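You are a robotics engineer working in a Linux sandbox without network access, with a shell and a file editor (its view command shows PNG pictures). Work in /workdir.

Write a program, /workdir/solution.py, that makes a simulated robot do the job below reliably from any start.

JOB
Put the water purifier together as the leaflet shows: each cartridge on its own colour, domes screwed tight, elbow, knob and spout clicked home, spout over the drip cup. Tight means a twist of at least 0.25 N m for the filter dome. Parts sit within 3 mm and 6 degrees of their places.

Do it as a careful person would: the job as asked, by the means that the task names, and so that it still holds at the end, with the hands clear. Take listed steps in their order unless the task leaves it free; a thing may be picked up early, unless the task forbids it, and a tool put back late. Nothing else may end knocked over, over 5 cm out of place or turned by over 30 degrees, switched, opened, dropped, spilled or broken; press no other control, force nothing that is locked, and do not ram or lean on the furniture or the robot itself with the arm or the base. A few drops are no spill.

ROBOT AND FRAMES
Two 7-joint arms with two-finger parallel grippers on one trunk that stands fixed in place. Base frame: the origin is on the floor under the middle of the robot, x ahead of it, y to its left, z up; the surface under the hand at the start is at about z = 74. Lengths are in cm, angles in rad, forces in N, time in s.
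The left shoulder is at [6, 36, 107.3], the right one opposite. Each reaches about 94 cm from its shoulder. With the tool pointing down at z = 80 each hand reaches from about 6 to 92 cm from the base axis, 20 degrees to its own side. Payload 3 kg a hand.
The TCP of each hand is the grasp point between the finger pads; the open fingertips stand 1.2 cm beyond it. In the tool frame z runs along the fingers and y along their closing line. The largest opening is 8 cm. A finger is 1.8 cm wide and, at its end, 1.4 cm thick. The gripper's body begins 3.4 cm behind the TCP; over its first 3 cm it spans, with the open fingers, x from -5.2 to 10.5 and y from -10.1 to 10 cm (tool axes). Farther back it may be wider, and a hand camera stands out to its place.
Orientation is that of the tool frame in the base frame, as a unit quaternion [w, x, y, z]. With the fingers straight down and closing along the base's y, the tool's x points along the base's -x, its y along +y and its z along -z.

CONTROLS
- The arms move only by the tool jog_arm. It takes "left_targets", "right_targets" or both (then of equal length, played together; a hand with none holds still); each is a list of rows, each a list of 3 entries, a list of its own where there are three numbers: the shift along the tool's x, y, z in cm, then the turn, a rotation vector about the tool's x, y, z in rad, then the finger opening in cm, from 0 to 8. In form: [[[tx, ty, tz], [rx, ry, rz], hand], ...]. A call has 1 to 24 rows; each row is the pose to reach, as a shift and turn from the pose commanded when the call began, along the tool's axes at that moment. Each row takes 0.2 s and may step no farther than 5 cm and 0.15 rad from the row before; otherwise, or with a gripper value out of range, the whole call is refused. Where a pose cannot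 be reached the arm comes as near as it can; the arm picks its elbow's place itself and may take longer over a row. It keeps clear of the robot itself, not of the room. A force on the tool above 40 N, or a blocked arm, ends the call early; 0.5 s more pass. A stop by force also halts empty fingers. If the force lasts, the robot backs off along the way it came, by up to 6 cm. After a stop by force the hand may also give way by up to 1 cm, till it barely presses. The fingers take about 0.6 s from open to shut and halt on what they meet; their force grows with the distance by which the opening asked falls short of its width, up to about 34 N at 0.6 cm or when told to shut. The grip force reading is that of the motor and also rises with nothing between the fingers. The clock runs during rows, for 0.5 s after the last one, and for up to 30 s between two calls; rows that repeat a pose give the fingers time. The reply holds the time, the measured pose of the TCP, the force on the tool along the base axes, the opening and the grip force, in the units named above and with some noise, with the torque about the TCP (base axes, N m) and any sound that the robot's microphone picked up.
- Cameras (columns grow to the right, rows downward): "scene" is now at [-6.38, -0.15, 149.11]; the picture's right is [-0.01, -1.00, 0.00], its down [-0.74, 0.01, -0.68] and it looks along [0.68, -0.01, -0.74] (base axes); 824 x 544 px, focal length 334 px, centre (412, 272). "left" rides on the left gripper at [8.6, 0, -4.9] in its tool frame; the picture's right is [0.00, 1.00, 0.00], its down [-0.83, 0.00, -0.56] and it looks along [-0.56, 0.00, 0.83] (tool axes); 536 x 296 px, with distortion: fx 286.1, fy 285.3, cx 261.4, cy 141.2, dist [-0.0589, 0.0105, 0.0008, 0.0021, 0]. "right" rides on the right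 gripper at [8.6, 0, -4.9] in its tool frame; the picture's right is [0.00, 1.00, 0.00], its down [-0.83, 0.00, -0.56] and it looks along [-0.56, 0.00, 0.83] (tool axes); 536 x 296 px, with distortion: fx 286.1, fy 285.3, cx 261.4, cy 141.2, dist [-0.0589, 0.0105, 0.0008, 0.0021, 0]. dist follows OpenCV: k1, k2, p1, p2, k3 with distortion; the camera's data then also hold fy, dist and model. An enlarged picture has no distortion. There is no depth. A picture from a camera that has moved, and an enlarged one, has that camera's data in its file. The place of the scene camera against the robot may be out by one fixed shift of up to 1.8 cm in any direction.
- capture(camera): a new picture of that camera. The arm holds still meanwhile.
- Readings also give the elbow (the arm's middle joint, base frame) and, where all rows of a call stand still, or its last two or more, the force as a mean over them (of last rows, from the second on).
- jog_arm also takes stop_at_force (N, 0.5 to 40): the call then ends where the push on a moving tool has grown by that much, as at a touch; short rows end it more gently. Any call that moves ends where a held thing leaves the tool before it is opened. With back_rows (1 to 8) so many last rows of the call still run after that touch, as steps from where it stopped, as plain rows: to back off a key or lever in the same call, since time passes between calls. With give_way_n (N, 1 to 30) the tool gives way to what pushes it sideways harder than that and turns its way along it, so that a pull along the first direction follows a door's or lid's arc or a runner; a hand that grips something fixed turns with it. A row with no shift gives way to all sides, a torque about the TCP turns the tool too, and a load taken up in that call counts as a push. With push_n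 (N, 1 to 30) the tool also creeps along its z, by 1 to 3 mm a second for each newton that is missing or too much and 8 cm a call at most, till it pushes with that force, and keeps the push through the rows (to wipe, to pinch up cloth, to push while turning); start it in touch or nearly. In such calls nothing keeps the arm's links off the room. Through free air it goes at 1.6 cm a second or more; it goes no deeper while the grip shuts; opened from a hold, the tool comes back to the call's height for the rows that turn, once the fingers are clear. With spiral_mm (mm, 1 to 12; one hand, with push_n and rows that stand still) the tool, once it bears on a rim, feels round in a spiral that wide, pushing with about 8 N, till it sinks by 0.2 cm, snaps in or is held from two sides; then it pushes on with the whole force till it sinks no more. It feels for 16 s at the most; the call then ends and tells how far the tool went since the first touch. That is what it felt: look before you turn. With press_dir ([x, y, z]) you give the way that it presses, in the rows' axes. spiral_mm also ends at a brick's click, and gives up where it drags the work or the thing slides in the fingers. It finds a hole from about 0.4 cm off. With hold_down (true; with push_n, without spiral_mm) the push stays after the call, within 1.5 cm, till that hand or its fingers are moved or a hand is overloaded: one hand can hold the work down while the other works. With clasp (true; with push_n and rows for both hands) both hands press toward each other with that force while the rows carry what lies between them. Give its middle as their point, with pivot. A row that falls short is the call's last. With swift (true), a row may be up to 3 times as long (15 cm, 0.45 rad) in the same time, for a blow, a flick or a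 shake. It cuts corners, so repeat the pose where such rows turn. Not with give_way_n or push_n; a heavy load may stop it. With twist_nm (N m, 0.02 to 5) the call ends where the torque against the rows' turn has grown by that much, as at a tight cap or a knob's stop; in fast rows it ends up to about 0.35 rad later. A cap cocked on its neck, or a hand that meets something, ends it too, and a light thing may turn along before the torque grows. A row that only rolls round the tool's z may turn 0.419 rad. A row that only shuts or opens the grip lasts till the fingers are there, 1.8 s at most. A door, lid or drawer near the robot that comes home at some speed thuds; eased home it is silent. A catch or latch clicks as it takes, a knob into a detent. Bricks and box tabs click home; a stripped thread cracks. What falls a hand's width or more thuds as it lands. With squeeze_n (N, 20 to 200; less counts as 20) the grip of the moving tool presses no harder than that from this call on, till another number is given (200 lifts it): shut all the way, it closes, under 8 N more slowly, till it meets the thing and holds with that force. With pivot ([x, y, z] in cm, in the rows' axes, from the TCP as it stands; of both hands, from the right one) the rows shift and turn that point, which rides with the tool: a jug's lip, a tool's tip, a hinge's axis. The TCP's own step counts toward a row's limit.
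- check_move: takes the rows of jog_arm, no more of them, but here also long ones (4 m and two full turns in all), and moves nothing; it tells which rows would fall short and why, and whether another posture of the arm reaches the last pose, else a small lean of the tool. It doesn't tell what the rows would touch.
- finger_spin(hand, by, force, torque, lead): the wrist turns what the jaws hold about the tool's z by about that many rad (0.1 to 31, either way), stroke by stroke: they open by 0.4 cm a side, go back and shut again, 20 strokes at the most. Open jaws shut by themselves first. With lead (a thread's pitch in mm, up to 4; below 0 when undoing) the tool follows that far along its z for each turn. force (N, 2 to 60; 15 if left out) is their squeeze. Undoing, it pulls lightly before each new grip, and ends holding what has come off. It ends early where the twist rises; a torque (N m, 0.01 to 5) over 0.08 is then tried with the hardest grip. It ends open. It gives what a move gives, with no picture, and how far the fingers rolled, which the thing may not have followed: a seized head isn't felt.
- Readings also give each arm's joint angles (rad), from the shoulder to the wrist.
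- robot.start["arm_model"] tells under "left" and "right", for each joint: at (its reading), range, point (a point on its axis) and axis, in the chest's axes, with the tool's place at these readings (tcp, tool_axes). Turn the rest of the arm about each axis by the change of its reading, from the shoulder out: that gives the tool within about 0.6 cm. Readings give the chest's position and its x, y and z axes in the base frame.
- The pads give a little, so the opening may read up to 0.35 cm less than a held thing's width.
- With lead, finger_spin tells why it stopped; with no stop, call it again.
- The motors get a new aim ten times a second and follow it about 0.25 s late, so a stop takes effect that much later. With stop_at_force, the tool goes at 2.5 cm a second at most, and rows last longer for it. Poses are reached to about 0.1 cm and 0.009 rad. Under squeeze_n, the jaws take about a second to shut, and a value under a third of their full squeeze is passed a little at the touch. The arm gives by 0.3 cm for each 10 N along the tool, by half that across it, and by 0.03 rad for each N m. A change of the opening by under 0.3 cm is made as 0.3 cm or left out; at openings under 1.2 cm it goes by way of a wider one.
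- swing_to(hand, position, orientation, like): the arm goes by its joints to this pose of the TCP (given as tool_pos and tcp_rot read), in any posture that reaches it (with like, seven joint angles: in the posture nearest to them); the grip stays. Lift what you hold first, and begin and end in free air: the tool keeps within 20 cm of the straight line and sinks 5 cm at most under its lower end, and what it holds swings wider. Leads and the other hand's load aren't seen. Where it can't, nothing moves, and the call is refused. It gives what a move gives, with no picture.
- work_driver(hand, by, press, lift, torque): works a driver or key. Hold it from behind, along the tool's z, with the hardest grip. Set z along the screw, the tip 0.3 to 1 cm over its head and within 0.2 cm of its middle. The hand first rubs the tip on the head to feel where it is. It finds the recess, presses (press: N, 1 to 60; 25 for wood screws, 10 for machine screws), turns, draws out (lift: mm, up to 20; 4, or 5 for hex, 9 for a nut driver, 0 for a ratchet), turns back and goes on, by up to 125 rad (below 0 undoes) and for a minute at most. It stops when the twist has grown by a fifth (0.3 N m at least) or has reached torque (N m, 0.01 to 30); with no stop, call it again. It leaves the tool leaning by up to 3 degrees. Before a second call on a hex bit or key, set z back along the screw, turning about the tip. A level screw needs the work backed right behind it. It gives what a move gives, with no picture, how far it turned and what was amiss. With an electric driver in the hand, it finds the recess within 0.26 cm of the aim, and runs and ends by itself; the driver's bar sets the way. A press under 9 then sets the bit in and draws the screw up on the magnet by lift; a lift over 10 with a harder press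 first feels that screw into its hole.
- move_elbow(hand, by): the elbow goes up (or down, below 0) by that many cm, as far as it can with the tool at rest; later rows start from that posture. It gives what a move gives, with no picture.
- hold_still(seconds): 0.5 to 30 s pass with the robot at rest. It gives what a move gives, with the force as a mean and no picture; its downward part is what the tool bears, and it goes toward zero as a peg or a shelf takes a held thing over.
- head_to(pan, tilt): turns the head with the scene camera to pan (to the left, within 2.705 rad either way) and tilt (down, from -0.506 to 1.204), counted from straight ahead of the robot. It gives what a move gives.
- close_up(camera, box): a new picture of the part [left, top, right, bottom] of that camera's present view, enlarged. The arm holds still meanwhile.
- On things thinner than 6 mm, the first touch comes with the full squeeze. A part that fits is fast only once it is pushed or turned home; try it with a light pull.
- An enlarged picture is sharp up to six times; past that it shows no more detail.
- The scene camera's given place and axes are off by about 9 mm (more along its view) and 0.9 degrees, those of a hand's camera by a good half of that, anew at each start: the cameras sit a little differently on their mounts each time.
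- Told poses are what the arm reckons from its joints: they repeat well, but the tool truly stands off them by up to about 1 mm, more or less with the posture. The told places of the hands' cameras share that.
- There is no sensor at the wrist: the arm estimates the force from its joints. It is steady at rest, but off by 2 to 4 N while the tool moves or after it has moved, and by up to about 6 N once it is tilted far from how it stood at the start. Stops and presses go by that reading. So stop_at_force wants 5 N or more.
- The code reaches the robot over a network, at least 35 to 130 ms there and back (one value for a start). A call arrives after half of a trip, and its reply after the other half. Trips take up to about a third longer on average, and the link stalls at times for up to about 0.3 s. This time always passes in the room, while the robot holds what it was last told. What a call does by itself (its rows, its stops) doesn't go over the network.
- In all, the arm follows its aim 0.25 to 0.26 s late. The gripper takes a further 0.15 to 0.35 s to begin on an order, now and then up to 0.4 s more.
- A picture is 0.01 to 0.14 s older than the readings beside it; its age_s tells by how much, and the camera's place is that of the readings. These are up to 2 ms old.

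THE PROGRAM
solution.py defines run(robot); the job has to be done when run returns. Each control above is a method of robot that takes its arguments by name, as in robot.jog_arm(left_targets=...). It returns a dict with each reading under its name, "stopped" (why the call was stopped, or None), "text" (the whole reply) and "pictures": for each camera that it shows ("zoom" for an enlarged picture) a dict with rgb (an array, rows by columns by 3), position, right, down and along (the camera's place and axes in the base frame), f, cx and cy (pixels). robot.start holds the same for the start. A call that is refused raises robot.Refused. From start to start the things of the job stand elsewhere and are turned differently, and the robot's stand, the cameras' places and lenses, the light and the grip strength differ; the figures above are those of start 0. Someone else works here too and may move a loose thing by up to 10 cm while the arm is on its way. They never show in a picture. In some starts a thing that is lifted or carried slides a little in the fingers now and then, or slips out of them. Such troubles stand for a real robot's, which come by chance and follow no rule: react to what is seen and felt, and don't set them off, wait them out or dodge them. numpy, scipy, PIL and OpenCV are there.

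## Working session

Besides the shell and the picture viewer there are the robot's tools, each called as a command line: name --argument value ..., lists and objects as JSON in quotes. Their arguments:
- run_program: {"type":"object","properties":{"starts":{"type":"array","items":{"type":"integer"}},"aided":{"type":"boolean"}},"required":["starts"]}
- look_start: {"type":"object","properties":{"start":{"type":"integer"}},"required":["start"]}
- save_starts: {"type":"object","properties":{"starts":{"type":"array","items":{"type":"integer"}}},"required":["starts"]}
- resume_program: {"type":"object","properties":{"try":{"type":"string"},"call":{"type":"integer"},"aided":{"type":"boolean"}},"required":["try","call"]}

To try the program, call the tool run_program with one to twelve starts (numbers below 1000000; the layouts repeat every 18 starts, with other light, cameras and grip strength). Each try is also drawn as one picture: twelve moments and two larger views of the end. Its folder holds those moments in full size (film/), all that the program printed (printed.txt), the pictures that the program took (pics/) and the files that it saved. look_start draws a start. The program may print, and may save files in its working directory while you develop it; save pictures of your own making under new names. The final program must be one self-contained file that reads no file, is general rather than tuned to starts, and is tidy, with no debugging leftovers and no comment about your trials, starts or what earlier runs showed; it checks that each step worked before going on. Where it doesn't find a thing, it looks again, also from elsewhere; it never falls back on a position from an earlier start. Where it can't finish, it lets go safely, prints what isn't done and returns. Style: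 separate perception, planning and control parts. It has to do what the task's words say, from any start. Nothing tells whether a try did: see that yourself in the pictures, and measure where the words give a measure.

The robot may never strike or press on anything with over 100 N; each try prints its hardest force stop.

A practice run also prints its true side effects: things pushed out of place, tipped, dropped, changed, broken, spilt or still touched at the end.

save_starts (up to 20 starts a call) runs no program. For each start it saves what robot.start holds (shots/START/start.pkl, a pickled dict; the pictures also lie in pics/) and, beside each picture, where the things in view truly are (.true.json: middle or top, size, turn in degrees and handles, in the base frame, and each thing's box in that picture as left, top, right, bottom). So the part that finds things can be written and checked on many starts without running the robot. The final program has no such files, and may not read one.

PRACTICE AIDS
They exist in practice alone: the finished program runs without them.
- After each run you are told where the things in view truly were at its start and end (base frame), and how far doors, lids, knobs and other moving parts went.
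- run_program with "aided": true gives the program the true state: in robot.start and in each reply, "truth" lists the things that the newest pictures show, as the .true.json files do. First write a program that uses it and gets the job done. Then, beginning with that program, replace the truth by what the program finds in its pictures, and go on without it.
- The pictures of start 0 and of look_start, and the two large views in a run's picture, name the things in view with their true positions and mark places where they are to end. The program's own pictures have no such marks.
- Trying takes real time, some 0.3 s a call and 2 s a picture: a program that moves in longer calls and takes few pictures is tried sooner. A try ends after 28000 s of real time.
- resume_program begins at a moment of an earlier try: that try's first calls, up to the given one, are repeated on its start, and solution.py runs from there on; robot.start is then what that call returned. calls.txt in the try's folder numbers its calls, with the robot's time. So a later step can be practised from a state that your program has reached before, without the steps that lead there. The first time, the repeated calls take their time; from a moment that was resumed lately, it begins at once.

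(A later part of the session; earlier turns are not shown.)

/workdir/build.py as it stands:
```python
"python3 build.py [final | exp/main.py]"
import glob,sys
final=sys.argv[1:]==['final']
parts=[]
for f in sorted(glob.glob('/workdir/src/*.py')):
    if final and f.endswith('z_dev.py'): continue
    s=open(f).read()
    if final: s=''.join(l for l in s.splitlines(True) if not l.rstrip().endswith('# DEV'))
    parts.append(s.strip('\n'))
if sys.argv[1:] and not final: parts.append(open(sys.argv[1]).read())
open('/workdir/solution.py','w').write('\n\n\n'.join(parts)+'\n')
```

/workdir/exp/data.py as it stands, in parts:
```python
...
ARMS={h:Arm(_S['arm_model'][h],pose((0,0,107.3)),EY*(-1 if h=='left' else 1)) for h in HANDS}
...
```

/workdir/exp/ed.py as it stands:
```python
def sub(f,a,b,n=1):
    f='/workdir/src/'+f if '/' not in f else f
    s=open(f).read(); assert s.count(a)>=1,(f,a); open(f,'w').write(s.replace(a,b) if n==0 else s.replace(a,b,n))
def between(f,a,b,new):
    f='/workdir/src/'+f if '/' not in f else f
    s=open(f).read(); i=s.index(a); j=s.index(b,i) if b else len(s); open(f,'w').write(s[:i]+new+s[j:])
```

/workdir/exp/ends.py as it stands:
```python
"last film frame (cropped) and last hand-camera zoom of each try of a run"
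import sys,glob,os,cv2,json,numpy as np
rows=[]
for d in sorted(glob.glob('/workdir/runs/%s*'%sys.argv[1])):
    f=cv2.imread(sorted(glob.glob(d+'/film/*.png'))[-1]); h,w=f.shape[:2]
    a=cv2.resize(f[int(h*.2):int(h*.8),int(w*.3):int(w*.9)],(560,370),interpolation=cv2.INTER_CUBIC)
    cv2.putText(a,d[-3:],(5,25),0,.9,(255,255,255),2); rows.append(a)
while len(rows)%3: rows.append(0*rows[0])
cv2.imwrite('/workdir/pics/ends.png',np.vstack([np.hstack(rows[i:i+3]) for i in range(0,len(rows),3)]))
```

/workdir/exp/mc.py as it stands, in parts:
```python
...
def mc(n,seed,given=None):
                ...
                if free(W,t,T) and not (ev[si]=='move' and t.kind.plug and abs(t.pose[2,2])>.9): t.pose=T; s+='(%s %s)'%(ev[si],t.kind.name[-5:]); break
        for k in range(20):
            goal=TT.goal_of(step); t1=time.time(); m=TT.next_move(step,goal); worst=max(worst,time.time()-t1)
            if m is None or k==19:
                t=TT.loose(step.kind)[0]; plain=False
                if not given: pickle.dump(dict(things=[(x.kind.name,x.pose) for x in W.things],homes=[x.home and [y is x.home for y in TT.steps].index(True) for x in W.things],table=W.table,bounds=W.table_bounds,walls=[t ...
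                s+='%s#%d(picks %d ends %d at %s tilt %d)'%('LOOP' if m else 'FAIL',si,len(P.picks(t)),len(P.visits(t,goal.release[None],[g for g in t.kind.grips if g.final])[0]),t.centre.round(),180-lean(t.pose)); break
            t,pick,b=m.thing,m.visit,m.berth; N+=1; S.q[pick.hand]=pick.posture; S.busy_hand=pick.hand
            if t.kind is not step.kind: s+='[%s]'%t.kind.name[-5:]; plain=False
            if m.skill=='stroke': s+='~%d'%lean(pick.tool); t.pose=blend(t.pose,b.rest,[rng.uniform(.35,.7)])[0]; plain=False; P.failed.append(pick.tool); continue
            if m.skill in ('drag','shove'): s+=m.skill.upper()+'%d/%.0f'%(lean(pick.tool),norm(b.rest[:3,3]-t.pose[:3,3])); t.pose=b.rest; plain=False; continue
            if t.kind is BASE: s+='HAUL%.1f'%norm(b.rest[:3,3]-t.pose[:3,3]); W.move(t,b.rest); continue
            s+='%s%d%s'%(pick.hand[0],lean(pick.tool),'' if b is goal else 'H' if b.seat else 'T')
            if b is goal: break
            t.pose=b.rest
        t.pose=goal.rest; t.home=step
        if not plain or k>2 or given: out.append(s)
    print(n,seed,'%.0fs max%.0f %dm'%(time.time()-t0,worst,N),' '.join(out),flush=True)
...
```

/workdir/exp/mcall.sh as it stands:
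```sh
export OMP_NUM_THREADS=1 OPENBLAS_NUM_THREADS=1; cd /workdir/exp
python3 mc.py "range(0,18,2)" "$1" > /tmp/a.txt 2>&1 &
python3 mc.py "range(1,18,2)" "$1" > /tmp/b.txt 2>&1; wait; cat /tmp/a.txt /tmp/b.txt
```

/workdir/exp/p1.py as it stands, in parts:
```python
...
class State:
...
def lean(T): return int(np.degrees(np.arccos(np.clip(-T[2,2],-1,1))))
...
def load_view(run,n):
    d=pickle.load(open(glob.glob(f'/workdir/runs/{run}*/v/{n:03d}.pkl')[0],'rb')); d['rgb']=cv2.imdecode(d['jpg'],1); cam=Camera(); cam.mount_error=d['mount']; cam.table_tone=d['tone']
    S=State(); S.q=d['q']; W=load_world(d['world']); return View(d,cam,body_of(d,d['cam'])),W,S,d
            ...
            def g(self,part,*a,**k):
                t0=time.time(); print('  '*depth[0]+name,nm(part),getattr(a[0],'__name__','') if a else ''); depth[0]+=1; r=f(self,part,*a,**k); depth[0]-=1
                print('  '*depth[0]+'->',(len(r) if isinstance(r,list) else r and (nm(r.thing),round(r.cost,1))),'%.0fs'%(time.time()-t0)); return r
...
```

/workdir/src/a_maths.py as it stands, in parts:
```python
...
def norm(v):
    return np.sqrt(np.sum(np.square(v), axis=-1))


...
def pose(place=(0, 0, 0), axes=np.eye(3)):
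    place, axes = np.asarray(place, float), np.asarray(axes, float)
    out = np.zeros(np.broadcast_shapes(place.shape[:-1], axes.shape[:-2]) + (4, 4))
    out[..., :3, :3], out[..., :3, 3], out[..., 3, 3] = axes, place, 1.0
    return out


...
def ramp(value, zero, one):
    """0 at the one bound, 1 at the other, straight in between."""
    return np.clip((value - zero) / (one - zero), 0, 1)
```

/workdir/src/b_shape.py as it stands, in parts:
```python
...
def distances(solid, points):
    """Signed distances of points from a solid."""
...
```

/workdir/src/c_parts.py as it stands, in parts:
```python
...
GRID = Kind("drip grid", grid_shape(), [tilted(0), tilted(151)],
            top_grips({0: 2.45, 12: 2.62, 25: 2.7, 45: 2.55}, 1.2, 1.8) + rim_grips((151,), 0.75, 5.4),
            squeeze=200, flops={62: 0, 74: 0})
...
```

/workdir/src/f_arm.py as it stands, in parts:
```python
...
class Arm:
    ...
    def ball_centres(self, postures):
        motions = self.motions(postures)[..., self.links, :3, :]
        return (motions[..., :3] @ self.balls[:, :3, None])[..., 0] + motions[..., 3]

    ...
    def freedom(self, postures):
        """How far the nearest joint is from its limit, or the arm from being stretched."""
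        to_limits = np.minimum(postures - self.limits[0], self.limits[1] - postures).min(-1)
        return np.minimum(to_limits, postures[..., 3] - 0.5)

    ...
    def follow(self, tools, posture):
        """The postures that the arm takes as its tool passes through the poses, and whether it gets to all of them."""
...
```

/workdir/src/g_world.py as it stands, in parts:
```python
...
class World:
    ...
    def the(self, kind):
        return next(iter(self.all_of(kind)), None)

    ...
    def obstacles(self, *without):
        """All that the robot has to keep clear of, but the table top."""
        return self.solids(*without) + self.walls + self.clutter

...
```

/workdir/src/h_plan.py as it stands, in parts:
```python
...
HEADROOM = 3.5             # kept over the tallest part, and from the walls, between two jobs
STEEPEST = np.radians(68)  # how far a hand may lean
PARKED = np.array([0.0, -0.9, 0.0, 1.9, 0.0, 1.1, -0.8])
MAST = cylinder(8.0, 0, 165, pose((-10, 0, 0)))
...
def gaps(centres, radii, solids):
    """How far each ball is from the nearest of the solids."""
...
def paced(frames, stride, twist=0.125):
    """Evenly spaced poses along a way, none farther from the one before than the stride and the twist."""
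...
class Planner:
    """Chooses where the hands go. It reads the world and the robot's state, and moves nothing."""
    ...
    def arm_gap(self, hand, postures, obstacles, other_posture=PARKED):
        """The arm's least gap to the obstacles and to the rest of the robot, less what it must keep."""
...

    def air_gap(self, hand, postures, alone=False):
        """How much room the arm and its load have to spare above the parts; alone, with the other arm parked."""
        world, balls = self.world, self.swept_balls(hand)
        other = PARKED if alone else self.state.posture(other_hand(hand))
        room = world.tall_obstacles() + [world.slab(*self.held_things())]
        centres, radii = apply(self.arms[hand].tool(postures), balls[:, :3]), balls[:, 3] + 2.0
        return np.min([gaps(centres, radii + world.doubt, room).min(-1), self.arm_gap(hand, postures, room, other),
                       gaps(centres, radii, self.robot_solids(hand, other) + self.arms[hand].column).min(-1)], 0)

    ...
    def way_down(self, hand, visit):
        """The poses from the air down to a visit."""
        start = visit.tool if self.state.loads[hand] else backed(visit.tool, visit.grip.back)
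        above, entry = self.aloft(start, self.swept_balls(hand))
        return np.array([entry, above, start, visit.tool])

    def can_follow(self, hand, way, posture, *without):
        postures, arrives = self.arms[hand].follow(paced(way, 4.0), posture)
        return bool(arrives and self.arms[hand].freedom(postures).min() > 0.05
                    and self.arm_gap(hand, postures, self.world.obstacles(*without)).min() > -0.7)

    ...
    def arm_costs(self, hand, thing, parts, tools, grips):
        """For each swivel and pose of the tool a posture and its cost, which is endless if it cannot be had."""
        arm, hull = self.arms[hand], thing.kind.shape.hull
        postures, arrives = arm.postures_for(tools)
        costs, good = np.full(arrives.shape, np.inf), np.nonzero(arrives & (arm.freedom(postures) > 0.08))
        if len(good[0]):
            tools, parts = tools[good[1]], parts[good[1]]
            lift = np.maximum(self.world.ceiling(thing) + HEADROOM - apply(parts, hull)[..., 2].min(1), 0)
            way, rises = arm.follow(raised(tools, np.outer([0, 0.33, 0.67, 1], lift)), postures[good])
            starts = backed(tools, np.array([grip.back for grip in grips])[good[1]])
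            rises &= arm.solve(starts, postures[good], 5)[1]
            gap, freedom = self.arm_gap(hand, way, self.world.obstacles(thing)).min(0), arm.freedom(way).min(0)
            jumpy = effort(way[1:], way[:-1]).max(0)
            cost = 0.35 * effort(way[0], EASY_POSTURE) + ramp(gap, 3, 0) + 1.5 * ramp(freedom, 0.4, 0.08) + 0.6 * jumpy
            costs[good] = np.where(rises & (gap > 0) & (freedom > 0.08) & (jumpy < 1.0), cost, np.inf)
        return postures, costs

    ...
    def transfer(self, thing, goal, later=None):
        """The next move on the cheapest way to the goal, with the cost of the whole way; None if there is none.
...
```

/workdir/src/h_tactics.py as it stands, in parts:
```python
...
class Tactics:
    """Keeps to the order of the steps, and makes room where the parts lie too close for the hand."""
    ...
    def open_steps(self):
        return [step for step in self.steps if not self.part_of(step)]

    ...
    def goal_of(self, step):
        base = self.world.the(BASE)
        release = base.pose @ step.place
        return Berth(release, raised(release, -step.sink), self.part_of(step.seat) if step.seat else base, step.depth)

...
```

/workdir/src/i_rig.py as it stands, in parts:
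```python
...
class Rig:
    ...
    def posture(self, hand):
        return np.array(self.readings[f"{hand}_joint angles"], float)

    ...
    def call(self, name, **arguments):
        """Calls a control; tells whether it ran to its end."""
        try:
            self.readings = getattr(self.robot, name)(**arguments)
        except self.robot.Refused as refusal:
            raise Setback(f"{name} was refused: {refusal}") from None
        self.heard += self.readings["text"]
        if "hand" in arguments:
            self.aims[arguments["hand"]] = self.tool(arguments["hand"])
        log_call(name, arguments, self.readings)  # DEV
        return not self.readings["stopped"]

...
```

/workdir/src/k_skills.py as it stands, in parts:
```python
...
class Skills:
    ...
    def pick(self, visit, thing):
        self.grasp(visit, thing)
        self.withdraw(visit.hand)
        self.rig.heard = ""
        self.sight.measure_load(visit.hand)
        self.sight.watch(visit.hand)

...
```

```bash
cd /workdir; ./exp/t <<'EOF'
from ed import *
sub('h_plan.py','''    def air_gap(self, hand, postures, alone=False):''','''    def lift_gap(self, hand, postures, *without):
        """The arm's gap on a way up or down, on which the elbow of a folded arm may drift toward a wall."""
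        arm = self.arms[hand]
        elbow = norm(arm.balls[:, :3] - arm.points[3]) < 20
        wall_gap = gaps(arm.ball_centres(postures)[..., elbow, :], arm.balls[elbow, 3] + 2.5 + DRIFT, self.world.walls)
        return np.minimum(wall_gap.min(-1) + DRIFT * ramp(postures[..., 3], 2.85, 2.55),
                          self.arm_gap(hand, postures, self.world.obstacles(*without)))

    def air_gap(self, hand, postures, alone=False):''')
sub('h_plan.py','and self.arm_gap(hand, postures, self.world.obstacles(*without)).min() > -0.7)','and self.lift_gap(hand, postures, *without).min() > -0.7)')
sub('h_plan.py','gap, freedom = self.arm_gap(hand, way, self.world.obstacles(thing)).min(0), arm.freedom(way).min(0)','gap, freedom = self.lift_gap(hand, way, thing).min(0), arm.freedom(way).min(0)')
sub('h_plan.py','STEEPEST = np.radians(68)','DRIFT = 3.0                # how far the elbow of a folded arm may stray from its planned way\nSTEEPEST = np.radians(68)')
sub('i_rig.py','''        self.heard += self.readings["text"]
''','''        self.heard += self.readings["text"]
        if "leant on" in self.readings["text"]:
            print("Warning: an arm has leant on something.")
''')
EOF
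head -12 exp/data.py; python3 build.py; ./exp/t <<'EOF'
from drift import *
A=ARMS['right']; print(norm(A.balls[:,:3]-A.points[3]).round(1))
v,W,S,d=load_view('040_start133',326); P=Planner(W,S); g=W.the(GRID); W.paint={0:'white',1:'black',2:'orange'}; TT=Tactics(W,P)
for t in W.things: t.home=None if t.home is None else TT.steps[t.home]
G=lambda W,q:(distances(W.walls[0],A.ball_centres(q))-A.balls[:,3])[...,5:11].min(-1).round(1)
step=TT.open_steps()[0]; rng=np.random.default_rng(0); p0=g.pose
for i in range(14):
    g.pose=pose(np.r_[rng.normal(size=2)*.15,rng.normal()*.05])@p0
    m=P.transfer(g,TT.goal_of(step)); p=m.visit; way=P.way_down(p.hand,p); e=A.follow(paced(way[::-1],3.),p.posture)[0][-1]
    D=A.follow(paced(way,.5),e)[0]; U=A.follow(paced(way[::-1],1.),D[-1])[0]
    print('%.1f'%m.cost,lean(p.tool),p.posture.round(2),'entry',e.round(2),'down',G(W,D).min(),'up',G(W,U).min(),'ok',P.can_follow('right',way,e,g))
EOF
```

```text
from dev import *
def dataset(n):
    "layout n (0..17): scene picture, tiles, hand pictures, truth list"
    d=glob.glob(f'/workdir/runs/01[34]_start{n+18}')[0]; P=pickle.load(open(d+'/pics.pkl','rb')); T={}
    import json
    al=[t for p in P for t in (p['truth'] or [])]
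    for c in ['scene','left','right']: al+=json.load(open(f'/workdir/shots/{n}/pics/000_{c}.true.json'))['things']
    for t in al:
        if not any(k[0]==t['name'] and norm(np.subtract(k[1],t['centre']))<1.5 for k in T): T[(t['name'],tuple(t['centre']))]=t
    return P[0],[p for p in P if p['tag']=='tile'],{p['cam']:p for p in P if p['tag']=='hand'},list(T.values())
def shrink(p,k):
    m=cv2.resize(p['rgb'],None,fx=k,fy=k,interpolation=cv2.INTER_AREA); return dict(p,rgb=m,f=p['f']*k,cx=p['cx']*k,cy=p['cy']*k)
[33.4 33.4 20.7 15.1 10.4  5.5  0.   5.5 10.4 14.9 19.4 24.6 29.9 34.6 40.1 39.3 46.9 48.2]
4.8 24 [ 0.96  0.78 -1.01  2.71  0.85  0.5   1.64] entry [ 1.74  0.92 -1.92  2.81  0.52  1.06  1.7 ] down 26.5 up 26.8 ok True
4.8 24 [ 0.96  0.78 -1.01  2.71  0.85  0.5   1.64] entry [ 1.74  0.92 -1.93  2.82  0.52  1.06  1.7 ] down 26.4 up 26.7 ok True
4.8 24 [ 0.97  0.78 -1.01  2.71  0.86  0.51  1.64] entry [ 1.73  0.91 -1.92  2.8   0.52  1.06  1.7 ] down 26.7 up 27.0 ok True
4.9 24 [ 0.96  0.77 -1.    2.72  0.85  0.49  1.64] entry [ 1.75  0.93 -1.93  2.82  0.53  1.06  1.7 ] down 26.4 up 26.7 ok True
5.0 24 [ 0.96  0.77 -1.    2.72  0.85  0.49  1.64] entry [ 1.75  0.93 -1.93  2.83  0.53  1.06  1.7 ] down 26.4 up 26.7 ok True
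4.9 24 [ 0.96  0.77 -1.    2.71  0.85  0.5   1.64] entry [ 1.74  0.92 -1.93  2.82  0.53  1.06  1.7 ] down 26.5 up 26.8 ok True
4.8 24 [ 0.97  0.78 -1.01  2.71  0.86  0.51  1.64] entry [ 1.73  0.92 -1.92  2.81  0.52  1.06  1.7 ] down 26.7 up 27.0 ok True
4.8 24 [ 0.96  0.78 -1.01  2.71  0.85  0.51  1.64] entry [ 1.73  0.92 -1.92  2.81  0.52  1.06  1.7 ] down 26.5 up 26.8 ok True
4.8 24 [ 0.96  0.78 -1.    2.71  0.86  0.51  1.64] entry [ 1.73  0.92 -1.92  2.81  0.52  1.06  1.7 ] down 26.6 up 26.9 ok True
4.9 24 [ 0.96  0.77 -1.    2.72  0.85  0.5   1.64] entry [ 1.74  0.92 -1.93  2.82  0.52  1.06  1.7 ] down 26.4 up 26.7 ok True
4.9 24 [ 0.96  0.77 -1.    2.72  0.85  0.5   1.64] entry [ 1.74  0.92 -1.93  2.82  0.52  1.06  1.7 ] down 26.4 up 26.7 ok True
4.8 24 [ 0.97  0.78 -1.01  2.71  0.86  0.51  1.64] entry [ 1.73  0.92 -1.92  2.81  0.52  1.06  1.7 ] down 26.6 up 26.9 ok True
4.9 24 [ 0.96  0.77 -1.01  2.72  0.85  0.5   1.64] entry [ 1.74  0.92 -1.93  2.82  0.52  1.06  1.7 ] down 26.4 up 26.8 ok True
4.8 24 [ 0.96  0.78 -1.01  2.71  0.85  0.51  1.64] entry [ 1.73  0.92 -1.92  2.81  0.53  1.06  1.7 ] down 26.5 up 26.8 ok True
```

```bash
cd /workdir; ./exp/t <<'EOF'
from drift import *
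A=ARMS['right']; rows=pickle.load(open('/tmp/rows.pkl','rb'))
M=lambda q:(distances(MAST,A.ball_centres(np.array(q)))-A.balls[:,3]).min(-1).round(1)
print(M([1.74,0.92,-1.92,2.81,0.52,1.06,1.7]),M([0.96,0.78,-1.01,2.71,0.85,0.5,1.64]),A.ball_centres(np.array([1.74,0.92,-1.92,2.81,0.52,1.06,1.7]))[6])
for r in sorted(rows,key=lambda r:M(r[2]))[:8]: print(r[0],r[1],r[2].round(2),M(r[2]))
EOF
(timeout 570 bash exp/mcall.sh "[0]" || cat /tmp/a.txt /tmp/b.txt) | cut -c1-260
```

```text
6.2 19.3 [  9.692 -11.597 128.693]
041_start138 339 [ 1.67  1.06 -1.06  1.4  -0.1   0.89  1.55] 3.4
036_start97 265 [-0.62 -0.68  0.82  2.87  0.62  0.89  1.21] 4.1
036_start97 223 [-0.62 -0.68  0.82  2.87  0.63  0.89  1.22] 4.2
037_start86 299 [ 1.73  0.93 -1.34  1.92  0.62  1.22  1.72] 4.5
041_start138 342 [ 1.59  1.3  -0.95  1.34 -0.07  0.77  1.72] 4.7
041_start138 343 [ 1.59  1.3  -0.95  1.34 -0.07  0.77  1.72] 4.7
041_start138 340 [ 1.59  1.3  -0.96  1.33 -0.07  0.78  1.71] 4.8
041_start138 341 [ 1.59  1.3  -0.96  1.33 -0.07  0.78  1.71] 4.8
0 0 42s max12 27m  ring:[ base]HAUL1.0r0 opper:[ dome]r20Tr2 knob:[ grid]r24TDRAG61/4r25
2 0 65s max8 26m knob:DRAG15/1r5
4 0 38s max5 28m  dome:[p cup]r24T~34r30Tr30Tr0
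6 0 20s max3 21m 
8 0 30s max5 27m  ring:[opper]l0T[ base]HAUL3.5[ dome]l19T[ dome]l44T[p cup]r25Tl0
10 0 49s max9 26m 
12 0 34s max6 25m opper:[ dome]r0Tr19 knob:[p cup]r11Tr26
14 0 59s max7 27m 
16 0 54s max10 26m elbow:DRAG0/3l1Tl25Hl0
1 0 36s max5 27m 
3 0 50s max11 25m  ring:[elbow]l5Tl0
5 0 33s max6 24m 
7 0 38s max7 25m  ring:[elbow]r25Tr0
9 0 49s max14 25m  ring:[elbow]r26Tr0 opper:[ dome]r30TDRAG15/8r10
11 0 21s max3 22m 
13 0 35s max6 25m 
15 0 26s max4 25m  dome:~34~55r30Tr30Tr0 elbow:[spout]l34Hl0Tl25Hl0
17 0 47s max6 28m 
```

```bash
cd /workdir; ./exp/t <<'EOF'
from ed import *
sub('/workdir/exp/mc.py',"""            if t.kind is not step.kind: s+='[%s]'%t.kind.name[-5:]; plain=False
            if m.skill=='stroke'""","""            way=P.way_down(pick.hand,pick); e=ARMS[pick.hand].follow(paced(way[::-1],3.),pick.posture)[0][-1]
            if not P.can_follow(pick.hand,way,e,t): s+='<NF q4=%.2f>'%e[3]; plain=False
            if t.kind is not step.kind: s+='[%s]'%t.kind.name[-5:]; plain=False
            if m.skill=='stroke'""")
EOF
rm -f runs/mc/*.pkl; (timeout 575 bash exp/mcall.sh "[1]" || cat /tmp/a.txt /tmp/b.txt) | cut -c1-260
```

```text
0 1 22s max5 24m  ring:[ base]HAUL1.0r0 opper:[ dome]r20Tr2
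2 1 47s max5 25m knob:DRAG15/1r5
4 1 41s max5 29m  dome:[p cup]r24T~34r30Tr30Tr0
6 1 29s max4 22m 
8 1 30s max5 27m  ring:[opper]l0T[ base]HAUL3.5l0 opper:[ dome]l19Tr0
10 1 56s max11 26m 
12 1 44s max6 25m knob:[p cup]r12Tr26
14 1 68s max9 26m 
16 1 73s max9 28m elbow:(move p cup)DRAG0/3l1Tl25Hl0
1 1 48s max5 28m 
3 1 59s max10 28m  ring:[elbow]l5Tl0 opper:[ dome]r0Tr30Tl30Tl22
5 1 44s max7 26m 
7 1 48s max7 26m  ring:[elbow]r4Tr0
9 1 75s max17 28m  ring:(move knob)[elbow]r26Tr0 opper:[ dome]r30TSHOVE35/7DRAG0/3r2
11 1 30s max4 24m 
13 1 42s max7 25m 
15 1 50s max6 26m  dome:~34r30Tr30Tr0 elbow:[spout]l34Hl0Tl25Hl0
17 1 44s max7 28m 
```

```bash
cd /workdir; python3 build.py final; python3 exp/unused.py; grep -n -E "DEV|say\(|log_|snapshot|truth|pickle|open\(" solution.py | head; python3 -c "import solution; print('ok')"; cp solution.py exp/old/final_d.py; diff exp/old/final_c.py solution.py
```

```text
3173 lines; 0 over 120; 0 over 130
ok
1567a1568
> DRIFT = 3.0                # how far the elbow of a folded arm may stray from its planned way
1658a1660,1667
>     def lift_gap(self, hand, postures, *without):
>         """The arm's gap on a way up or down, on which the elbow of a folded arm may drift toward a wall."""
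>         arm = self.arms[hand]
>         elbow = norm(arm.balls[:, :3] - arm.points[3]) < 20
>         wall_gap = gaps(arm.ball_centres(postures)[..., elbow, :], arm.balls[elbow, 3] + 2.5 + DRIFT, self.world.walls)
>         return np.minimum(wall_gap.min(-1) + DRIFT * ramp(postures[..., 3], 2.85, 2.55),
>                           self.arm_gap(hand, postures, self.world.obstacles(*without)))
> 
1685c1694
<                     and self.arm_gap(hand, postures, self.world.obstacles(*without)).min() > -0.7)
---
>                     and self.lift_gap(hand, postures, *without).min() > -0.7)
1729c1738
<             gap, freedom = self.arm_gap(hand, way, self.world.obstacles(thing)).min(0), arm.freedom(way).min(0)
---
>             gap, freedom = self.lift_gap(hand, way, thing).min(0), arm.freedom(way).min(0)
2274a2284,2285
>         if "leant on" in self.readings["text"]:
>             print("Warning: an arm has leant on something.")
```

run_program --starts '[224,229,235,236,240,241]' --aided false

```text
start 224: the program ran to its end; ended at 1794 s after 1200 calls; force stops 0; side effects: none; picture: runs/055_start224/film.png
truly, at the start (base frame, cm): purifier base middle [73.2, 3.8, 77.1], turned -76.0 degrees; sealing ring middle [51.0, 12.5, 75.7], turned -76.0 degrees; sediment cartridge middle [61.5, 22.4, 78.2], turned 112.0 degrees; cartridge stopper middle [56.3, -9.2, 76.1], turned -76.0 degrees; sealing ring middle [52.8, 5.2, 75.7], turned -76.0 degrees; carbon cartridge middle [53.3, 25.8, 78.2], turned -19.0 degrees; cartridge stopper middle [61.7, -8.0, 75.3], turned -166.0 degrees; sealing ring middle [54.5, -2.1, 75.7], turned -76.0 degrees; mineral cartridge middle [51.8, 36.9, 78.2], turned -67.0 degrees; cartridge stopper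 middle [72.5, -29.5, 75.3], turned 68.0 degrees; drip cup middle [89.6, -14.9, 74.9], turned 38.0 degrees; drip grid middle [60.7, -33.9, 75.1], turned -59.0 degrees; filter dome middle [68.6, -19.3, 80.2], turned -88.0 degrees; filter dome middle [78.0, -18.2, 80.2], turned -84.0 degrees; filter dome middle [82.3, -29.1, 76.7], turned 144.0 degrees; hose elbow middle [45.1, 19.8, 75.0], turned 86.0 degrees
truly, at the end (base frame, cm): purifier base middle [70.4, 3.1, 77.1], turned -78.0 degrees; sealing ring middle [76.9, -5.8, 77.0], turned -123.0 degrees; sediment cartridge middle [72.7, 13.8, 82.8], turned 86.0 degrees; cartridge stopper middle [72.7, 13.8, 87.4], turned -61.0 degrees; sealing ring middle [72.7, 13.9, 77.0], turned -84.0 degrees; carbon cartridge middle [74.8, 4.0, 82.8], turned -66.0 degrees; cartridge stopper middle [76.8, -5.7, 87.4], turned 119.0 degrees; sealing ring middle [74.8, 4.0, 77.0], turned -109.0 degrees; mineral cartridge middle [76.8, -5.7, 82.8], turned 92.0 degrees; drip cup middle [66.1, -2.0, 77.7], turned -35.0 degrees; drip grid middle [66.1, -1.9, 79.1], turned 42.0 degrees; filter dome middle [74.9, 4.0, 83.5], turned 67.0 degrees; filter dome middle [72.8, 13.8, 83.5], turned -21.0 degrees; filter dome middle [76.9, -5.7, 83.5], turned 173.0 degrees; hose elbow middle [62.7, 14.1, 79.3], turned -78.0 degrees; curved spout middle [67.0, -6.3, 83.2], turned -78.0 degrees
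Warning: an arm has leant on something.
Setback: the right hand was stopped on its way: stopped in row 8 (right hand): the arm was blocked; the commanded pose is now the measured one.
Warning: an arm has leant on something.
Warning: an arm has leant on something.
Warning: an arm has leant on something.
Setback: the stopper has moved.
The purifier is put together.

start 229: the program ran to its end; ended at 1699 s after 1196 calls; force stops 0; side effects: none; picture: runs/055_start229/film.png
truly, at the start (base frame, cm): purifier base middle [50.2, -34.9, 77.1], turned -105.0 degrees; sealing ring middle [36.5, -16.5, 75.7], turned -105.0 degrees; sediment cartridge middle [39.7, 0.1, 78.2], turned 90.0 degrees; sealing ring middle [34.6, -23.8, 75.7], turned -105.0 degrees; carbon cartridge middle [60.7, -2.1, 78.2], turned 3.0 degrees; sealing ring middle [32.7, -31.0, 75.7], turned -105.0 degrees; mineral cartridge middle [40.1, 8.2, 78.2], turned 1.0 degrees; cartridge stopper middle [38.6, -65.1, 75.3], turned 109.0 degrees; drip cup middle [44.1, -69.5, 74.9], turned 74.0 degrees; filter dome middle [70.3, -61.0, 76.7], turned -160.0 degrees; filter dome middle [40.8, -53.3, 76.7], turned -127.0 degrees; filter dome middle [57.4, -58.6, 80.2], turned -99.0 degrees; hose elbow middle [49.4, -13.6, 75.0], turned -63.0 degrees; curved spout middle [48.7, 5.0, 75.3], turned -108.0 degrees; tap knob middle [45.7, -63.2, 75.0], turned 107.0 degrees; seal board middle [31.7, -34.7, 74.9], turned -105.0 degrees
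truly, at the end (base frame, cm): purifier base middle [50.2, -35.0, 77.1], turned -105.0 degrees; sediment cartridge middle [57.1, -26.5, 82.8], turned 45.0 degrees; carbon cartridge middle [54.5, -36.2, 82.8], turned -46.0 degrees; mineral cartridge middle [52.1, -45.8, 82.8], turned -103.0 degrees; drip cup middle [44.1, -37.5, 77.7], turned -96.0 degrees; drip grid middle [44.0, -37.5, 79.1], turned -17.0 degrees; filter dome middle [54.6, -36.1, 83.5], turned 175.0 degrees; filter dome middle [52.1, -45.8, 83.5], turned 171.0 degrees; filter dome middle [57.2, -26.5, 83.5], turned -92.0 degrees; hose elbow middle [48.3, -21.7, 79.3], turned -105.0 degrees; curved spout middle [43.0, -41.8, 83.2], turned -104.0 degrees; tap knob middle [46.3, -29.3, 78.2], turned -136.0 degrees
Setback: the right hand was stopped on its way: stopped in row 3 (right hand): the held thing left the tool; the commanded pose is now the measured one.
Setback: the right hand was stopped on its way: stopped in row 6 (right hand): the held thing left the tool; the commanded pose is now the measured one.
Setback: the drip cup slipped out of the fingers.
Setback: a swing was stopped: stopped (right hand): the held thing left the tool; the commanded pose is now the measured one.
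Setback: the drip cup slipped out of the fingers.
The purifier is put together.

start 235: the program ran to its end; ended at 2064 s after 1319 calls; force stops 0; side effects: none; picture: runs/055_start235/film.png
truly, at the start (base frame, cm): purifier base middle [52.2, -32.4, 77.1], turned -102.0 degrees; sealing ring middle [34.6, -16.5, 75.7], turned -102.0 degrees; sediment cartridge middle [38.4, 1.9, 78.2], turned -177.0 degrees; cartridge stopper middle [23.4, -31.2, 75.3], turned 167.0 degrees; sealing ring middle [33.0, -23.9, 75.7], turned -102.0 degrees; carbon cartridge middle [32.4, -7.2, 78.2], turned 146.0 degrees; cartridge stopper middle [38.5, -30.9, 75.3], turned 67.0 degrees; sealing ring middle [31.4, -31.2, 75.7], turned -102.0 degrees; mineral cartridge middle [41.3, -9.6, 78.2], turned -113.0 degrees; drip cup middle [37.4, -65.7, 74.9], turned -29.0 degrees; filter dome middle [48.8, -68.4, 76.7], turned -121.0 degrees; filter dome middle [39.6, -56.6, 76.7], turned -170.0 degrees; filter dome middle [57.4, -60.1, 76.7], turned -95.0 degrees; hose elbow middle [59.9, 3.1, 75.0], turned 61.0 degrees; curved spout middle [71.6, -2.4, 75.3], turned 173.0 degrees; tap knob middle [22.3, -37.2, 75.0], turned 178.0 degrees
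truly, at the end (base frame, cm): purifier base middle [52.1, -32.4, 77.1], turned -102.0 degrees; sediment cartridge middle [58.6, -23.6, 82.8], turned 128.0 degrees; carbon cartridge middle [56.5, -33.3, 82.8], turned 161.0 degrees; mineral cartridge middle [54.5, -43.1, 82.8], turned 172.0 degrees; drip cup middle [46.2, -35.2, 77.7], turned 63.0 degrees; drip grid middle [46.2, -35.3, 79.1], turned 17.0 degrees; filter dome middle [54.6, -43.2, 83.5], turned 116.0 degrees; filter dome middle [58.7, -23.6, 83.5], turned -51.0 degrees; filter dome middle [56.6, -33.4, 83.5], turned -96.0 degrees; hose elbow middle [49.5, -19.3, 79.3], turned -102.0 degrees; curved spout middle [45.3, -39.7, 83.2], turned -102.0 degrees; tap knob middle [47.9, -27.0, 78.2], turned -25.0 degrees
Setback: the right hand did not get where it should (stopped in row 4 (right hand): the held thing left the tool; the commanded pose is now the measured one).
Setback: the orange cartridge slipped out of the fingers.
Setback: the fingers met something on their way to the stopper.
Setback: the left hand did not get where it should (None).
Setback: the right hand did not get where it should (stopped in row 5 (right hand): the held thing left the tool; the commanded pose is now the measured one).
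Setback: the fingers met something on their way to the filter dome.
Setback: the hose elbow slipped out of the fingers.
Setback: the hose elbow slipped out of the fingers.
The purifier is put together.

start 236: the program ran to its end; ended at 1455 s after 968 calls; force stops 0; side effects: none; picture: runs/055_start236/film.png
truly, at the start (base frame, cm): purifier base middle [67.0, -18.6, 77.1], turned -94.0 degrees; sealing ring middle [51.6, -3.9, 75.7], turned -97.0 degrees; sediment cartridge middle [53.0, 14.5, 78.2], turned -60.0 degrees; cartridge stopper middle [43.1, -4.1, 75.3], turned 176.0 degrees; sealing ring middle [50.8, -11.4, 75.7], turned -97.0 degrees; carbon cartridge middle [55.4, 6.6, 78.2], turned -165.0 degrees; cartridge stopper middle [40.9, -41.4, 75.3], turned -132.0 degrees; sealing ring middle [49.9, -18.8, 75.7], turned -97.0 degrees; mineral cartridge middle [67.2, 14.5, 78.2], turned -165.0 degrees; cartridge stopper middle [54.2, -25.7, 75.3], turned -98.0 degrees; drip cup middle [61.2, -53.1, 74.9], turned 4.0 degrees; drip grid middle [38.5, -50.4, 75.1], turned -1.0 degrees; filter dome middle [47.2, -52.4, 76.7], turned -125.0 degrees; filter dome middle [65.2, -43.5, 76.7], turned -118.0 degrees; filter dome middle [78.6, -44.4, 76.7], turned -165.0 degrees; hose elbow middle [43.4, 6.3, 75.0], turned -107.0 degrees
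truly, at the end (base frame, cm): purifier base middle [67.1, -18.7, 77.1], turned -95.0 degrees; sealing ring middle [70.9, -29.0, 77.0], turned -147.0 degrees; sediment cartridge middle [72.4, -9.1, 82.8], turned -71.0 degrees; cartridge stopper middle [71.6, -19.1, 87.4], turned 124.0 degrees; sealing ring middle [71.6, -19.0, 77.0], turned -102.0 degrees; carbon cartridge middle [71.6, -19.1, 82.8], turned 161.0 degrees; sealing ring middle [72.4, -9.1, 77.0], turned -12.0 degrees; mineral cartridge middle [70.8, -29.1, 82.8], turned 154.0 degrees; cartridge stopper middle [72.4, -9.1, 87.4], turned 29.0 degrees; drip cup middle [61.6, -22.3, 77.7], turned 46.0 degrees; drip grid middle [61.5, -22.4, 79.1], turned 100.0 degrees; filter dome middle [70.9, -29.1, 83.5], turned -46.0 degrees; filter dome middle [72.5, -9.1, 83.5], turned 135.0 degrees; filter dome middle [71.7, -19.1, 83.5], turned -103.0 degrees; hose elbow middle [62.9, -6.0, 79.3], turned -94.0 degrees; curved spout middle [61.2, -26.8, 83.2], turned -93.0 degrees
The purifier is put together.

start 240: the program ran to its end; ended at 1375 s after 985 calls; force stops 0; side effects: none; picture: runs/055_start240/film.png
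truly, at the start (base frame, cm): purifier base middle [61.9, -27.6, 77.1], turned -87.0 degrees; sealing ring middle [45.3, -10.8, 75.7], turned -100.0 degrees; sediment cartridge middle [70.9, 5.5, 78.2], turned -59.0 degrees; cartridge stopper middle [31.0, -43.8, 75.3], turned -32.0 degrees; sealing ring middle [44.0, -18.2, 75.7], turned -100.0 degrees; carbon cartridge middle [60.8, -1.8, 78.2], turned -97.0 degrees; cartridge stopper middle [33.4, -37.8, 75.3], turned 59.0 degrees; sealing ring middle [42.8, -25.6, 75.7], turned -100.0 degrees; mineral cartridge middle [50.4, -1.7, 78.2], turned 36.0 degrees; cartridge stopper middle [64.8, -51.9, 75.3], turned 85.0 degrees; drip cup middle [48.4, -55.3, 74.9], turned 7.0 degrees; drip grid middle [37.6, -58.5, 75.1], turned -99.0 degrees; filter dome middle [50.2, -47.2, 80.2], turned -103.0 degrees; filter dome middle [57.4, -51.0, 80.2], turned -113.0 degrees; filter dome middle [74.3, -58.4, 76.7], turned -10.0 degrees; hose elbow middle [78.8, 2.0, 75.0], turned -92.0 degrees
truly, at the end (base frame, cm): purifier base middle [61.6, -27.4, 77.1], turned -87.0 degrees; sediment cartridge middle [65.7, -17.2, 82.8], turned -56.0 degrees; carbon cartridge middle [66.1, -27.3, 82.8], turned -137.0 degrees; mineral cartridge middle [66.6, -37.2, 82.8], turned 19.0 degrees; drip cup middle [56.6, -31.7, 77.7], turned 71.0 degrees; drip grid middle [56.5, -31.6, 79.1], turned 3.0 degrees; filter dome middle [66.2, -27.2, 83.5], turned -80.0 degrees; filter dome middle [65.8, -17.2, 83.5], turned -75.0 degrees; filter dome middle [66.6, -37.2, 83.5], turned -129.0 degrees; hose elbow middle [55.9, -15.3, 79.3], turned -88.0 degrees; curved spout middle [56.8, -36.1, 83.2], turned -88.0 degrees; tap knob middle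 [56.2, -23.2, 78.2], turned 9.0 degrees
Setback: the stopper has moved.
The purifier is put together.

start 241: the program ran to its end; ended at 2099 s after 1229 calls; force stops 0; side effects: none; picture: runs/055_start241/film.png
truly, at the start (base frame, cm): purifier base middle [57.2, -22.7, 77.1], turned -96.0 degrees; sealing ring middle [42.5, -7.5, 75.7], turned -99.0 degrees; sediment cartridge middle [55.6, 1.6, 78.2], turned -40.0 degrees; cartridge stopper middle [46.7, 2.2, 75.3], turned 136.0 degrees; sealing ring middle [41.4, -14.9, 75.7], turned -99.0 degrees; carbon cartridge middle [52.4, 17.0, 78.2], turned 57.0 degrees; cartridge stopper middle [31.3, -43.4, 75.3], turned 35.0 degrees; sealing ring middle [40.2, -22.4, 75.7], turned -99.0 degrees; mineral cartridge middle [58.3, 9.0, 78.2], turned 171.0 degrees; cartridge stopper middle [32.6, -20.1, 75.3], turned 74.0 degrees; drip cup middle [60.2, -58.0, 74.9], turned 26.0 degrees; drip grid middle [33.6, -53.3, 75.1], turned 112.0 degrees; filter dome middle [48.4, -53.4, 76.7], turned 88.0 degrees; filter dome middle [53.7, -46.0, 76.7], turned 84.0 degrees; filter dome middle [77.3, -50.6, 76.7], turned 72.0 degrees; hose elbow middle [71.6, -21.3, 75.0], turned -94.0 degrees
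truly, at the end (base frame, cm): purifier base middle [57.2, -22.8, 77.1], turned -97.0 degrees; sealing ring middle [60.4, -33.3, 77.0], turned 161.0 degrees; sediment cartridge middle [62.9, -13.3, 82.8], turned -71.0 degrees; sealing ring middle [61.7, -23.3, 77.0], turned -119.0 degrees; carbon cartridge middle [61.7, -23.3, 82.8], turned -26.0 degrees; sealing ring middle [62.9, -13.4, 77.0], turned -44.0 degrees; mineral cartridge middle [60.4, -33.3, 82.8], turned 111.0 degrees; drip cup middle [60.2, -58.0, 74.9], turned 26.0 degrees; drip grid middle [33.6, -53.3, 75.1], turned 112.0 degrees; filter dome middle [60.5, -33.3, 83.5], turned 174.0 degrees; filter dome middle [63.0, -13.4, 83.5], turned -175.0 degrees; filter dome middle [61.7, -23.3, 83.5], turned -123.0 degrees; hose elbow middle [68.3, -18.0, 75.9], turned -9.0 degrees; curved spout middle [71.0, 7.3, 75.6], turned -77.0 degrees; tap knob middle [52.6, -17.7, 78.2], turned 176.0 degrees
Setback: the right hand did not get where it should (stopped in row 5 (right hand): the held thing left the tool; the commanded pose is now the measured one).
Setback: the stopper has moved.
Setback: the right hand did not get where it should (stopped in row 7 (right hand): the held thing left the tool; the commanded pose is now the measured one).
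Setback: the filter dome is not where it was.
Setback: the hose elbow is not where it was.
Setback: no hose elbow can be taken to its place.
Setback: no hose elbow can be taken to its place.
Setback: no hose elbow can be taken to its place.
Setback: no hose elbow can be taken to its place.
Setback: no hose elbow can be taken to its place.
Setback: no hose elbow can be taken to its place.
Setback: no hose elbow can be taken to its place.
Not fitted: hose elbow, drip cup, drip grid, spout.
```

```bash
cd /workdir; head -75 runs/055_start224/calls.txt | awk '{printf "%s:%s:%s ", $1,$2,substr($4,1,4)} END{print ""}'; grep capture runs/055_start224/calls.txt | tr '\n' ';'; echo; grep capture runs/055_start241/calls.txt | tr '\n' ';'; echo; sed -n 1,135p src/j_sight.py
```

```text
1:0.0:capt 2:4.1:jog_ 3:6.2:jog_ 4:7.4:head 5:7.5:capt 6:9.7:jog_ 7:11.3:swin 8:12.9:swin 9:13.0:capt 10:13.6:capt 11:13.7:clos 12:13.8:clos 13:13.8:clos 14:13.9:clos 15:14.0:clos 16:14.1:clos 17:14.2:clos 18:14.2:clos 19:14.3:clos 20:14.6:capt 21:19.6:jog_ 22:19.7:clos 23:20.0:clos 24:20.1:clos 25:20.2:clos 26:24.2:jog_ 27:24.2:clos 28:24.4:clos 29:24.5:clos 30:24.6:clos 31:29.6:jog_ 32:32.6:jog_ 33:34.2:swin 34:34.3:clos 35:34.4:clos 36:34.5:clos 37:34.6:clos 38:37.8:jog_ 39:37.9:clos 40:38.0:clos 41:38.1:clos 42:38.2:clos 43:42.8:jog_ 44:47.4:jog_ 45:47.4:clos 46:47.6:clos 47:47.7:clos 48:47.8:clos 49:51.0:jog_ 50:51.1:clos 51:51.2:clos 52:51.3:clos 53:51.4:clos 54:56.5:jog_ 55:57.9:jog_ 56:59.5:swin 57:59.6:clos 58:59.7:clos 59:59.8:clos 60:59.9:clos 61:65.0:jog_ 62:67.1:jog_ 63:67.2:clos 64:67.3:clos 65:67.4:clos 66:67.5:clos 67:90.6:jog_ 68:90.7:clos 69:94.7:jog_ 70:94.8:clos 71:96.7:swin 72:99.1:swin 73:101.1:swin 74:102.2:swin 75:107.1:jog_ 
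1 0.0 s capture;5 7.5 s capture;9 13.0 s capture;10 13.6 s capture;20 14.6 s capture;146 241.7 s capture;1189 1790.7 s capture;
1 0.1 s capture;5 9.0 s capture;6 9.8 s capture;16 11.2 s capture;114 179.9 s capture;368 572.1 s capture;645 1066.7 s capture;847 1421.5 s capture;1035 1713.1 s capture;1105 1872.3 s capture;1124 1907.5 s capture;1144 1943.7 s capture;1166 1984.4 s capture;1187 2022.9 s capture;1208 2059.7 s capture;
# ======================================================================================
# Perception: choosing where to look, and keeping the world up to date
# ======================================================================================

BASE_MARKS = np.array([frame[:3, 3] for frame in (*NECKS, ELBOW_SOCKET, SPOUT_SOCKET, KNOB_STEM, CUP_RIM)])
WORK_AREA = np.array([(x, y, z) for x in (-58, 45) for y in (-36, 32) for z in (0, 8)])      # round the base
ON_THE_TABLE = np.array([1, 1, 0.01, 3e-4, 3e-4, 0.1])       # how the base's pose may be off, for each cm of shift


class Sight:
    """Finds things with all three cameras."""

    def __init__(self, rig, world, planner):
        self.rig, self.world, self.planner = rig, world, planner

    # ---- Views ----

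    def go_and_look(self, points, distance, hands=HANDS, earlier=(), then=None, thing=None, apart=0.6):
        """Takes a hand to where it sees the points well; returns that hand."""
        choices = []
        for hand in sorted(hands, key=lambda hand: hand != self.rig.busy_hand):
            if not choices or choices[0][0] > 2.5:
                marks = points[spread_over(9, len(points))]
                cost, posture = self.planner.viewpoint(hand, marks, distance, earlier, then, thing, apart)
                choices.append((cost + 1.5 * (hand != self.rig.busy_hand), hand, posture))
        _, hand, posture = min(choices, key=lambda choice: choice[0])
        if posture is None:
            raise Setback("no place to look from")
        self.rig.travel(self.planner, hand, posture)
        return hand

    def focus(self, views, thing):
        """Lets everything but the thing hide what lies behind it in the views."""
        held = [solid for hand, load in self.rig.loads.items() if load
                for solid in carried(self.rig.tool(hand) @ load.frame, load.thing.kind.shape.solids)]
        return [view.cover(self.world.obstacles(thing, *self.planner.held_things()), held) for view in views]

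    def close_views(self, thing, visit=None):
        """Views of a part from two sides, taken on the way to a visit if one is planned."""
        hands, then, views = [visit.hand] if visit else HANDS, visit and visit.posture, []
        for _ in range(2):
            try:
                hands = [self.go_and_look(thing.hull, 14 + 1.5 * thing.kind.shape.size, hands, views, then, thing)]
            except Setback:
                if not views:
                    raise
                break
            views += self.focus([self.rig.hand_view(hands[0], thing.hull, 2.5)], thing)
        return views

    # ---- The base and the cameras ----

    def find_fixtures(self):
        """Finds the base, the leaflet and the table in a wide view."""
        world, view = self.world, self.rig.scene_view()
        if view.table_tone is None:
            view.learn_table_tone(flat_grid((40, -35), (85, 35), 1, TABLE_Z).reshape(-1, 3))
        world.things = [thing for thing in world.things if thing.kind is not LEAFLET]
        if not (world.the(BASE) or find_fixture(world, BASE, view)):
            raise Setback("the purifier's base is not in sight")
        find_fixture(world, LEAFLET, view)
        find_table(world, view)
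        return view

    def measure_base(self, hand, doubt, calibrating=False):
        """Measures the base from several sides. While calibrating, that also tells how the hand's camera sits."""
        world, camera = self.world, self.rig.cameras[hand] if calibrating else None
        base, views, close_ups, seen = world.the(BASE), [], [], []
        spread = ON_THE_TABLE * (3.0 if doubt else 0.04)
        for distance in (30, 22, 22, 24, 26, 28):
            self.go_and_look(apply(base.pose, BASE_MARKS), distance, [hand], views, apart=1.0)
            view = self.rig.hand_view(hand)
            if view.table_tone is None:
                view.cover(claimed=world.solids()).learn_table_tone(world.table_points(0.7, 3))
            views += self.focus([view], base)
            match = best_fit(BASE.shape, self.guesses_round(base, max(doubt, 0.5)), [view],
                             (0.3, 0.3, 0.3, 0.008, 0.008, 0.015), 3)
            log_match("calibrate", BASE, match, [view])  # DEV
            marks = apply(match.pose, BASE_MARKS)
            marks = marks[view.shows(marks)]
            if match.score < LIKELY or not len(marks):
                continue
            marks = marks[np.argsort(view.project(marks)[0][:, 0])]
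            for mark in marks[np.unique([0, len(marks) // 2, len(marks) - 1])]:
                close_ups += self.focus([self.rig.hand_view(hand, mark[None], 4.5)], base)
                near = refine(BASE.shape, match.pose, close_ups[-1:], (0.1, 0.1, 0.1, 0.002, 0.002, 0.004),
                              reaches=(0.12, 0.08))
                seen.append(sightings(BASE.shape, near, close_ups[-1], 0.06))
            prior, doubt = pose((*base.pose[:2, 3], TABLE_Z), turn(turn_vector(base.pose[:3, :3])[2] * EZ)), 1.0
            world.move(base, adjust(BASE.shape, base.pose, seen, prior, spread, 1.0, camera))
            if len(close_ups) >= (11 if calibrating else 5):
                world.move(base, refine(BASE.shape, base.pose, close_ups, spread, prior, (0.12, 0.08, 0.06), camera))
                log_match("calibrated", BASE, judged(BASE.shape, base.pose, close_ups), close_ups)  # DEV
                if camera: say("mount", offset_of(camera.mount_error, np.eye(4), np.zeros(3)).round(3), "rms", [round(float(np.median(np.abs(misses(base.pose, s)))), 3) for s in seen])  # DEV
                world.doubt = 0.0
                return
        raise Setback(f"the {hand} camera does not show the base well")

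    def hands_by_nearness(self, thing):
        return sorted(HANDS, key=lambda hand: norm(self.rig.arms[hand].shoulder - thing.centre))

    def guesses_round(self, thing, reach):
        """The thing's pose, shifted and turned on its support by up to about that much."""
        shifts = flat_grid((-reach, -reach), (reach, reach), 0.4).reshape(-1, 3)
        turns = np.outer(np.linspace(-1, 1, 2 * int(reach) + 1) * 0.025 * int(reach), EZ)
        return nudged(thing.pose, np.array([(*shift, *twist) for shift in shifts for twist in turns]), thing.centre)

    def calibrate_scene(self, view):
        """Puts the scene camera right by the base, whose pose is known."""
        base = self.world.the(BASE)
        match = best_fit(BASE.shape, self.guesses_round(base, 6.0), [view], (0.4, 0.4, 0.5, 0.01, 0.01, 0.02), 2)
        seen = sightings(BASE.shape, match.pose, view, 0.1)
        adjust(BASE.shape, base.pose, [seen], base.pose, np.zeros(6), 3, view.camera)
        refine(BASE.shape, base.pose, [view], np.zeros(6), camera=view.camera)
        log_match("scene", BASE, judged(BASE.shape, base.pose, [view]), [view])  # DEV

    def survey(self):
        """The first look round: fixtures, cameras and parts."""
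        world = self.world
        world.things, world.doubt = [], FIRST_DOUBT
        with suppress(Setback):
            self.find_fixtures()
        self.rig.park(self.planner)
        world.things = []
        self.find_fixtures()
        mosaic = self.rig.mosaic(apply(world.the(BASE).pose, WORK_AREA))
        wide = self.rig.scene_view()
        for hand in self.hands_by_nearness(world.the(BASE)):
            self.measure_base(hand, 1.5 * world.doubt, calibrating=True)
        self.calibrate_scene(mosaic)
        world.things = [world.the(BASE)]
        find_fixture(world, LEAFLET, wide)
        find_table(world, wide)
        for kind in (BOARD, BLOCK):
            find_fixture(world, kind, mosaic)
```

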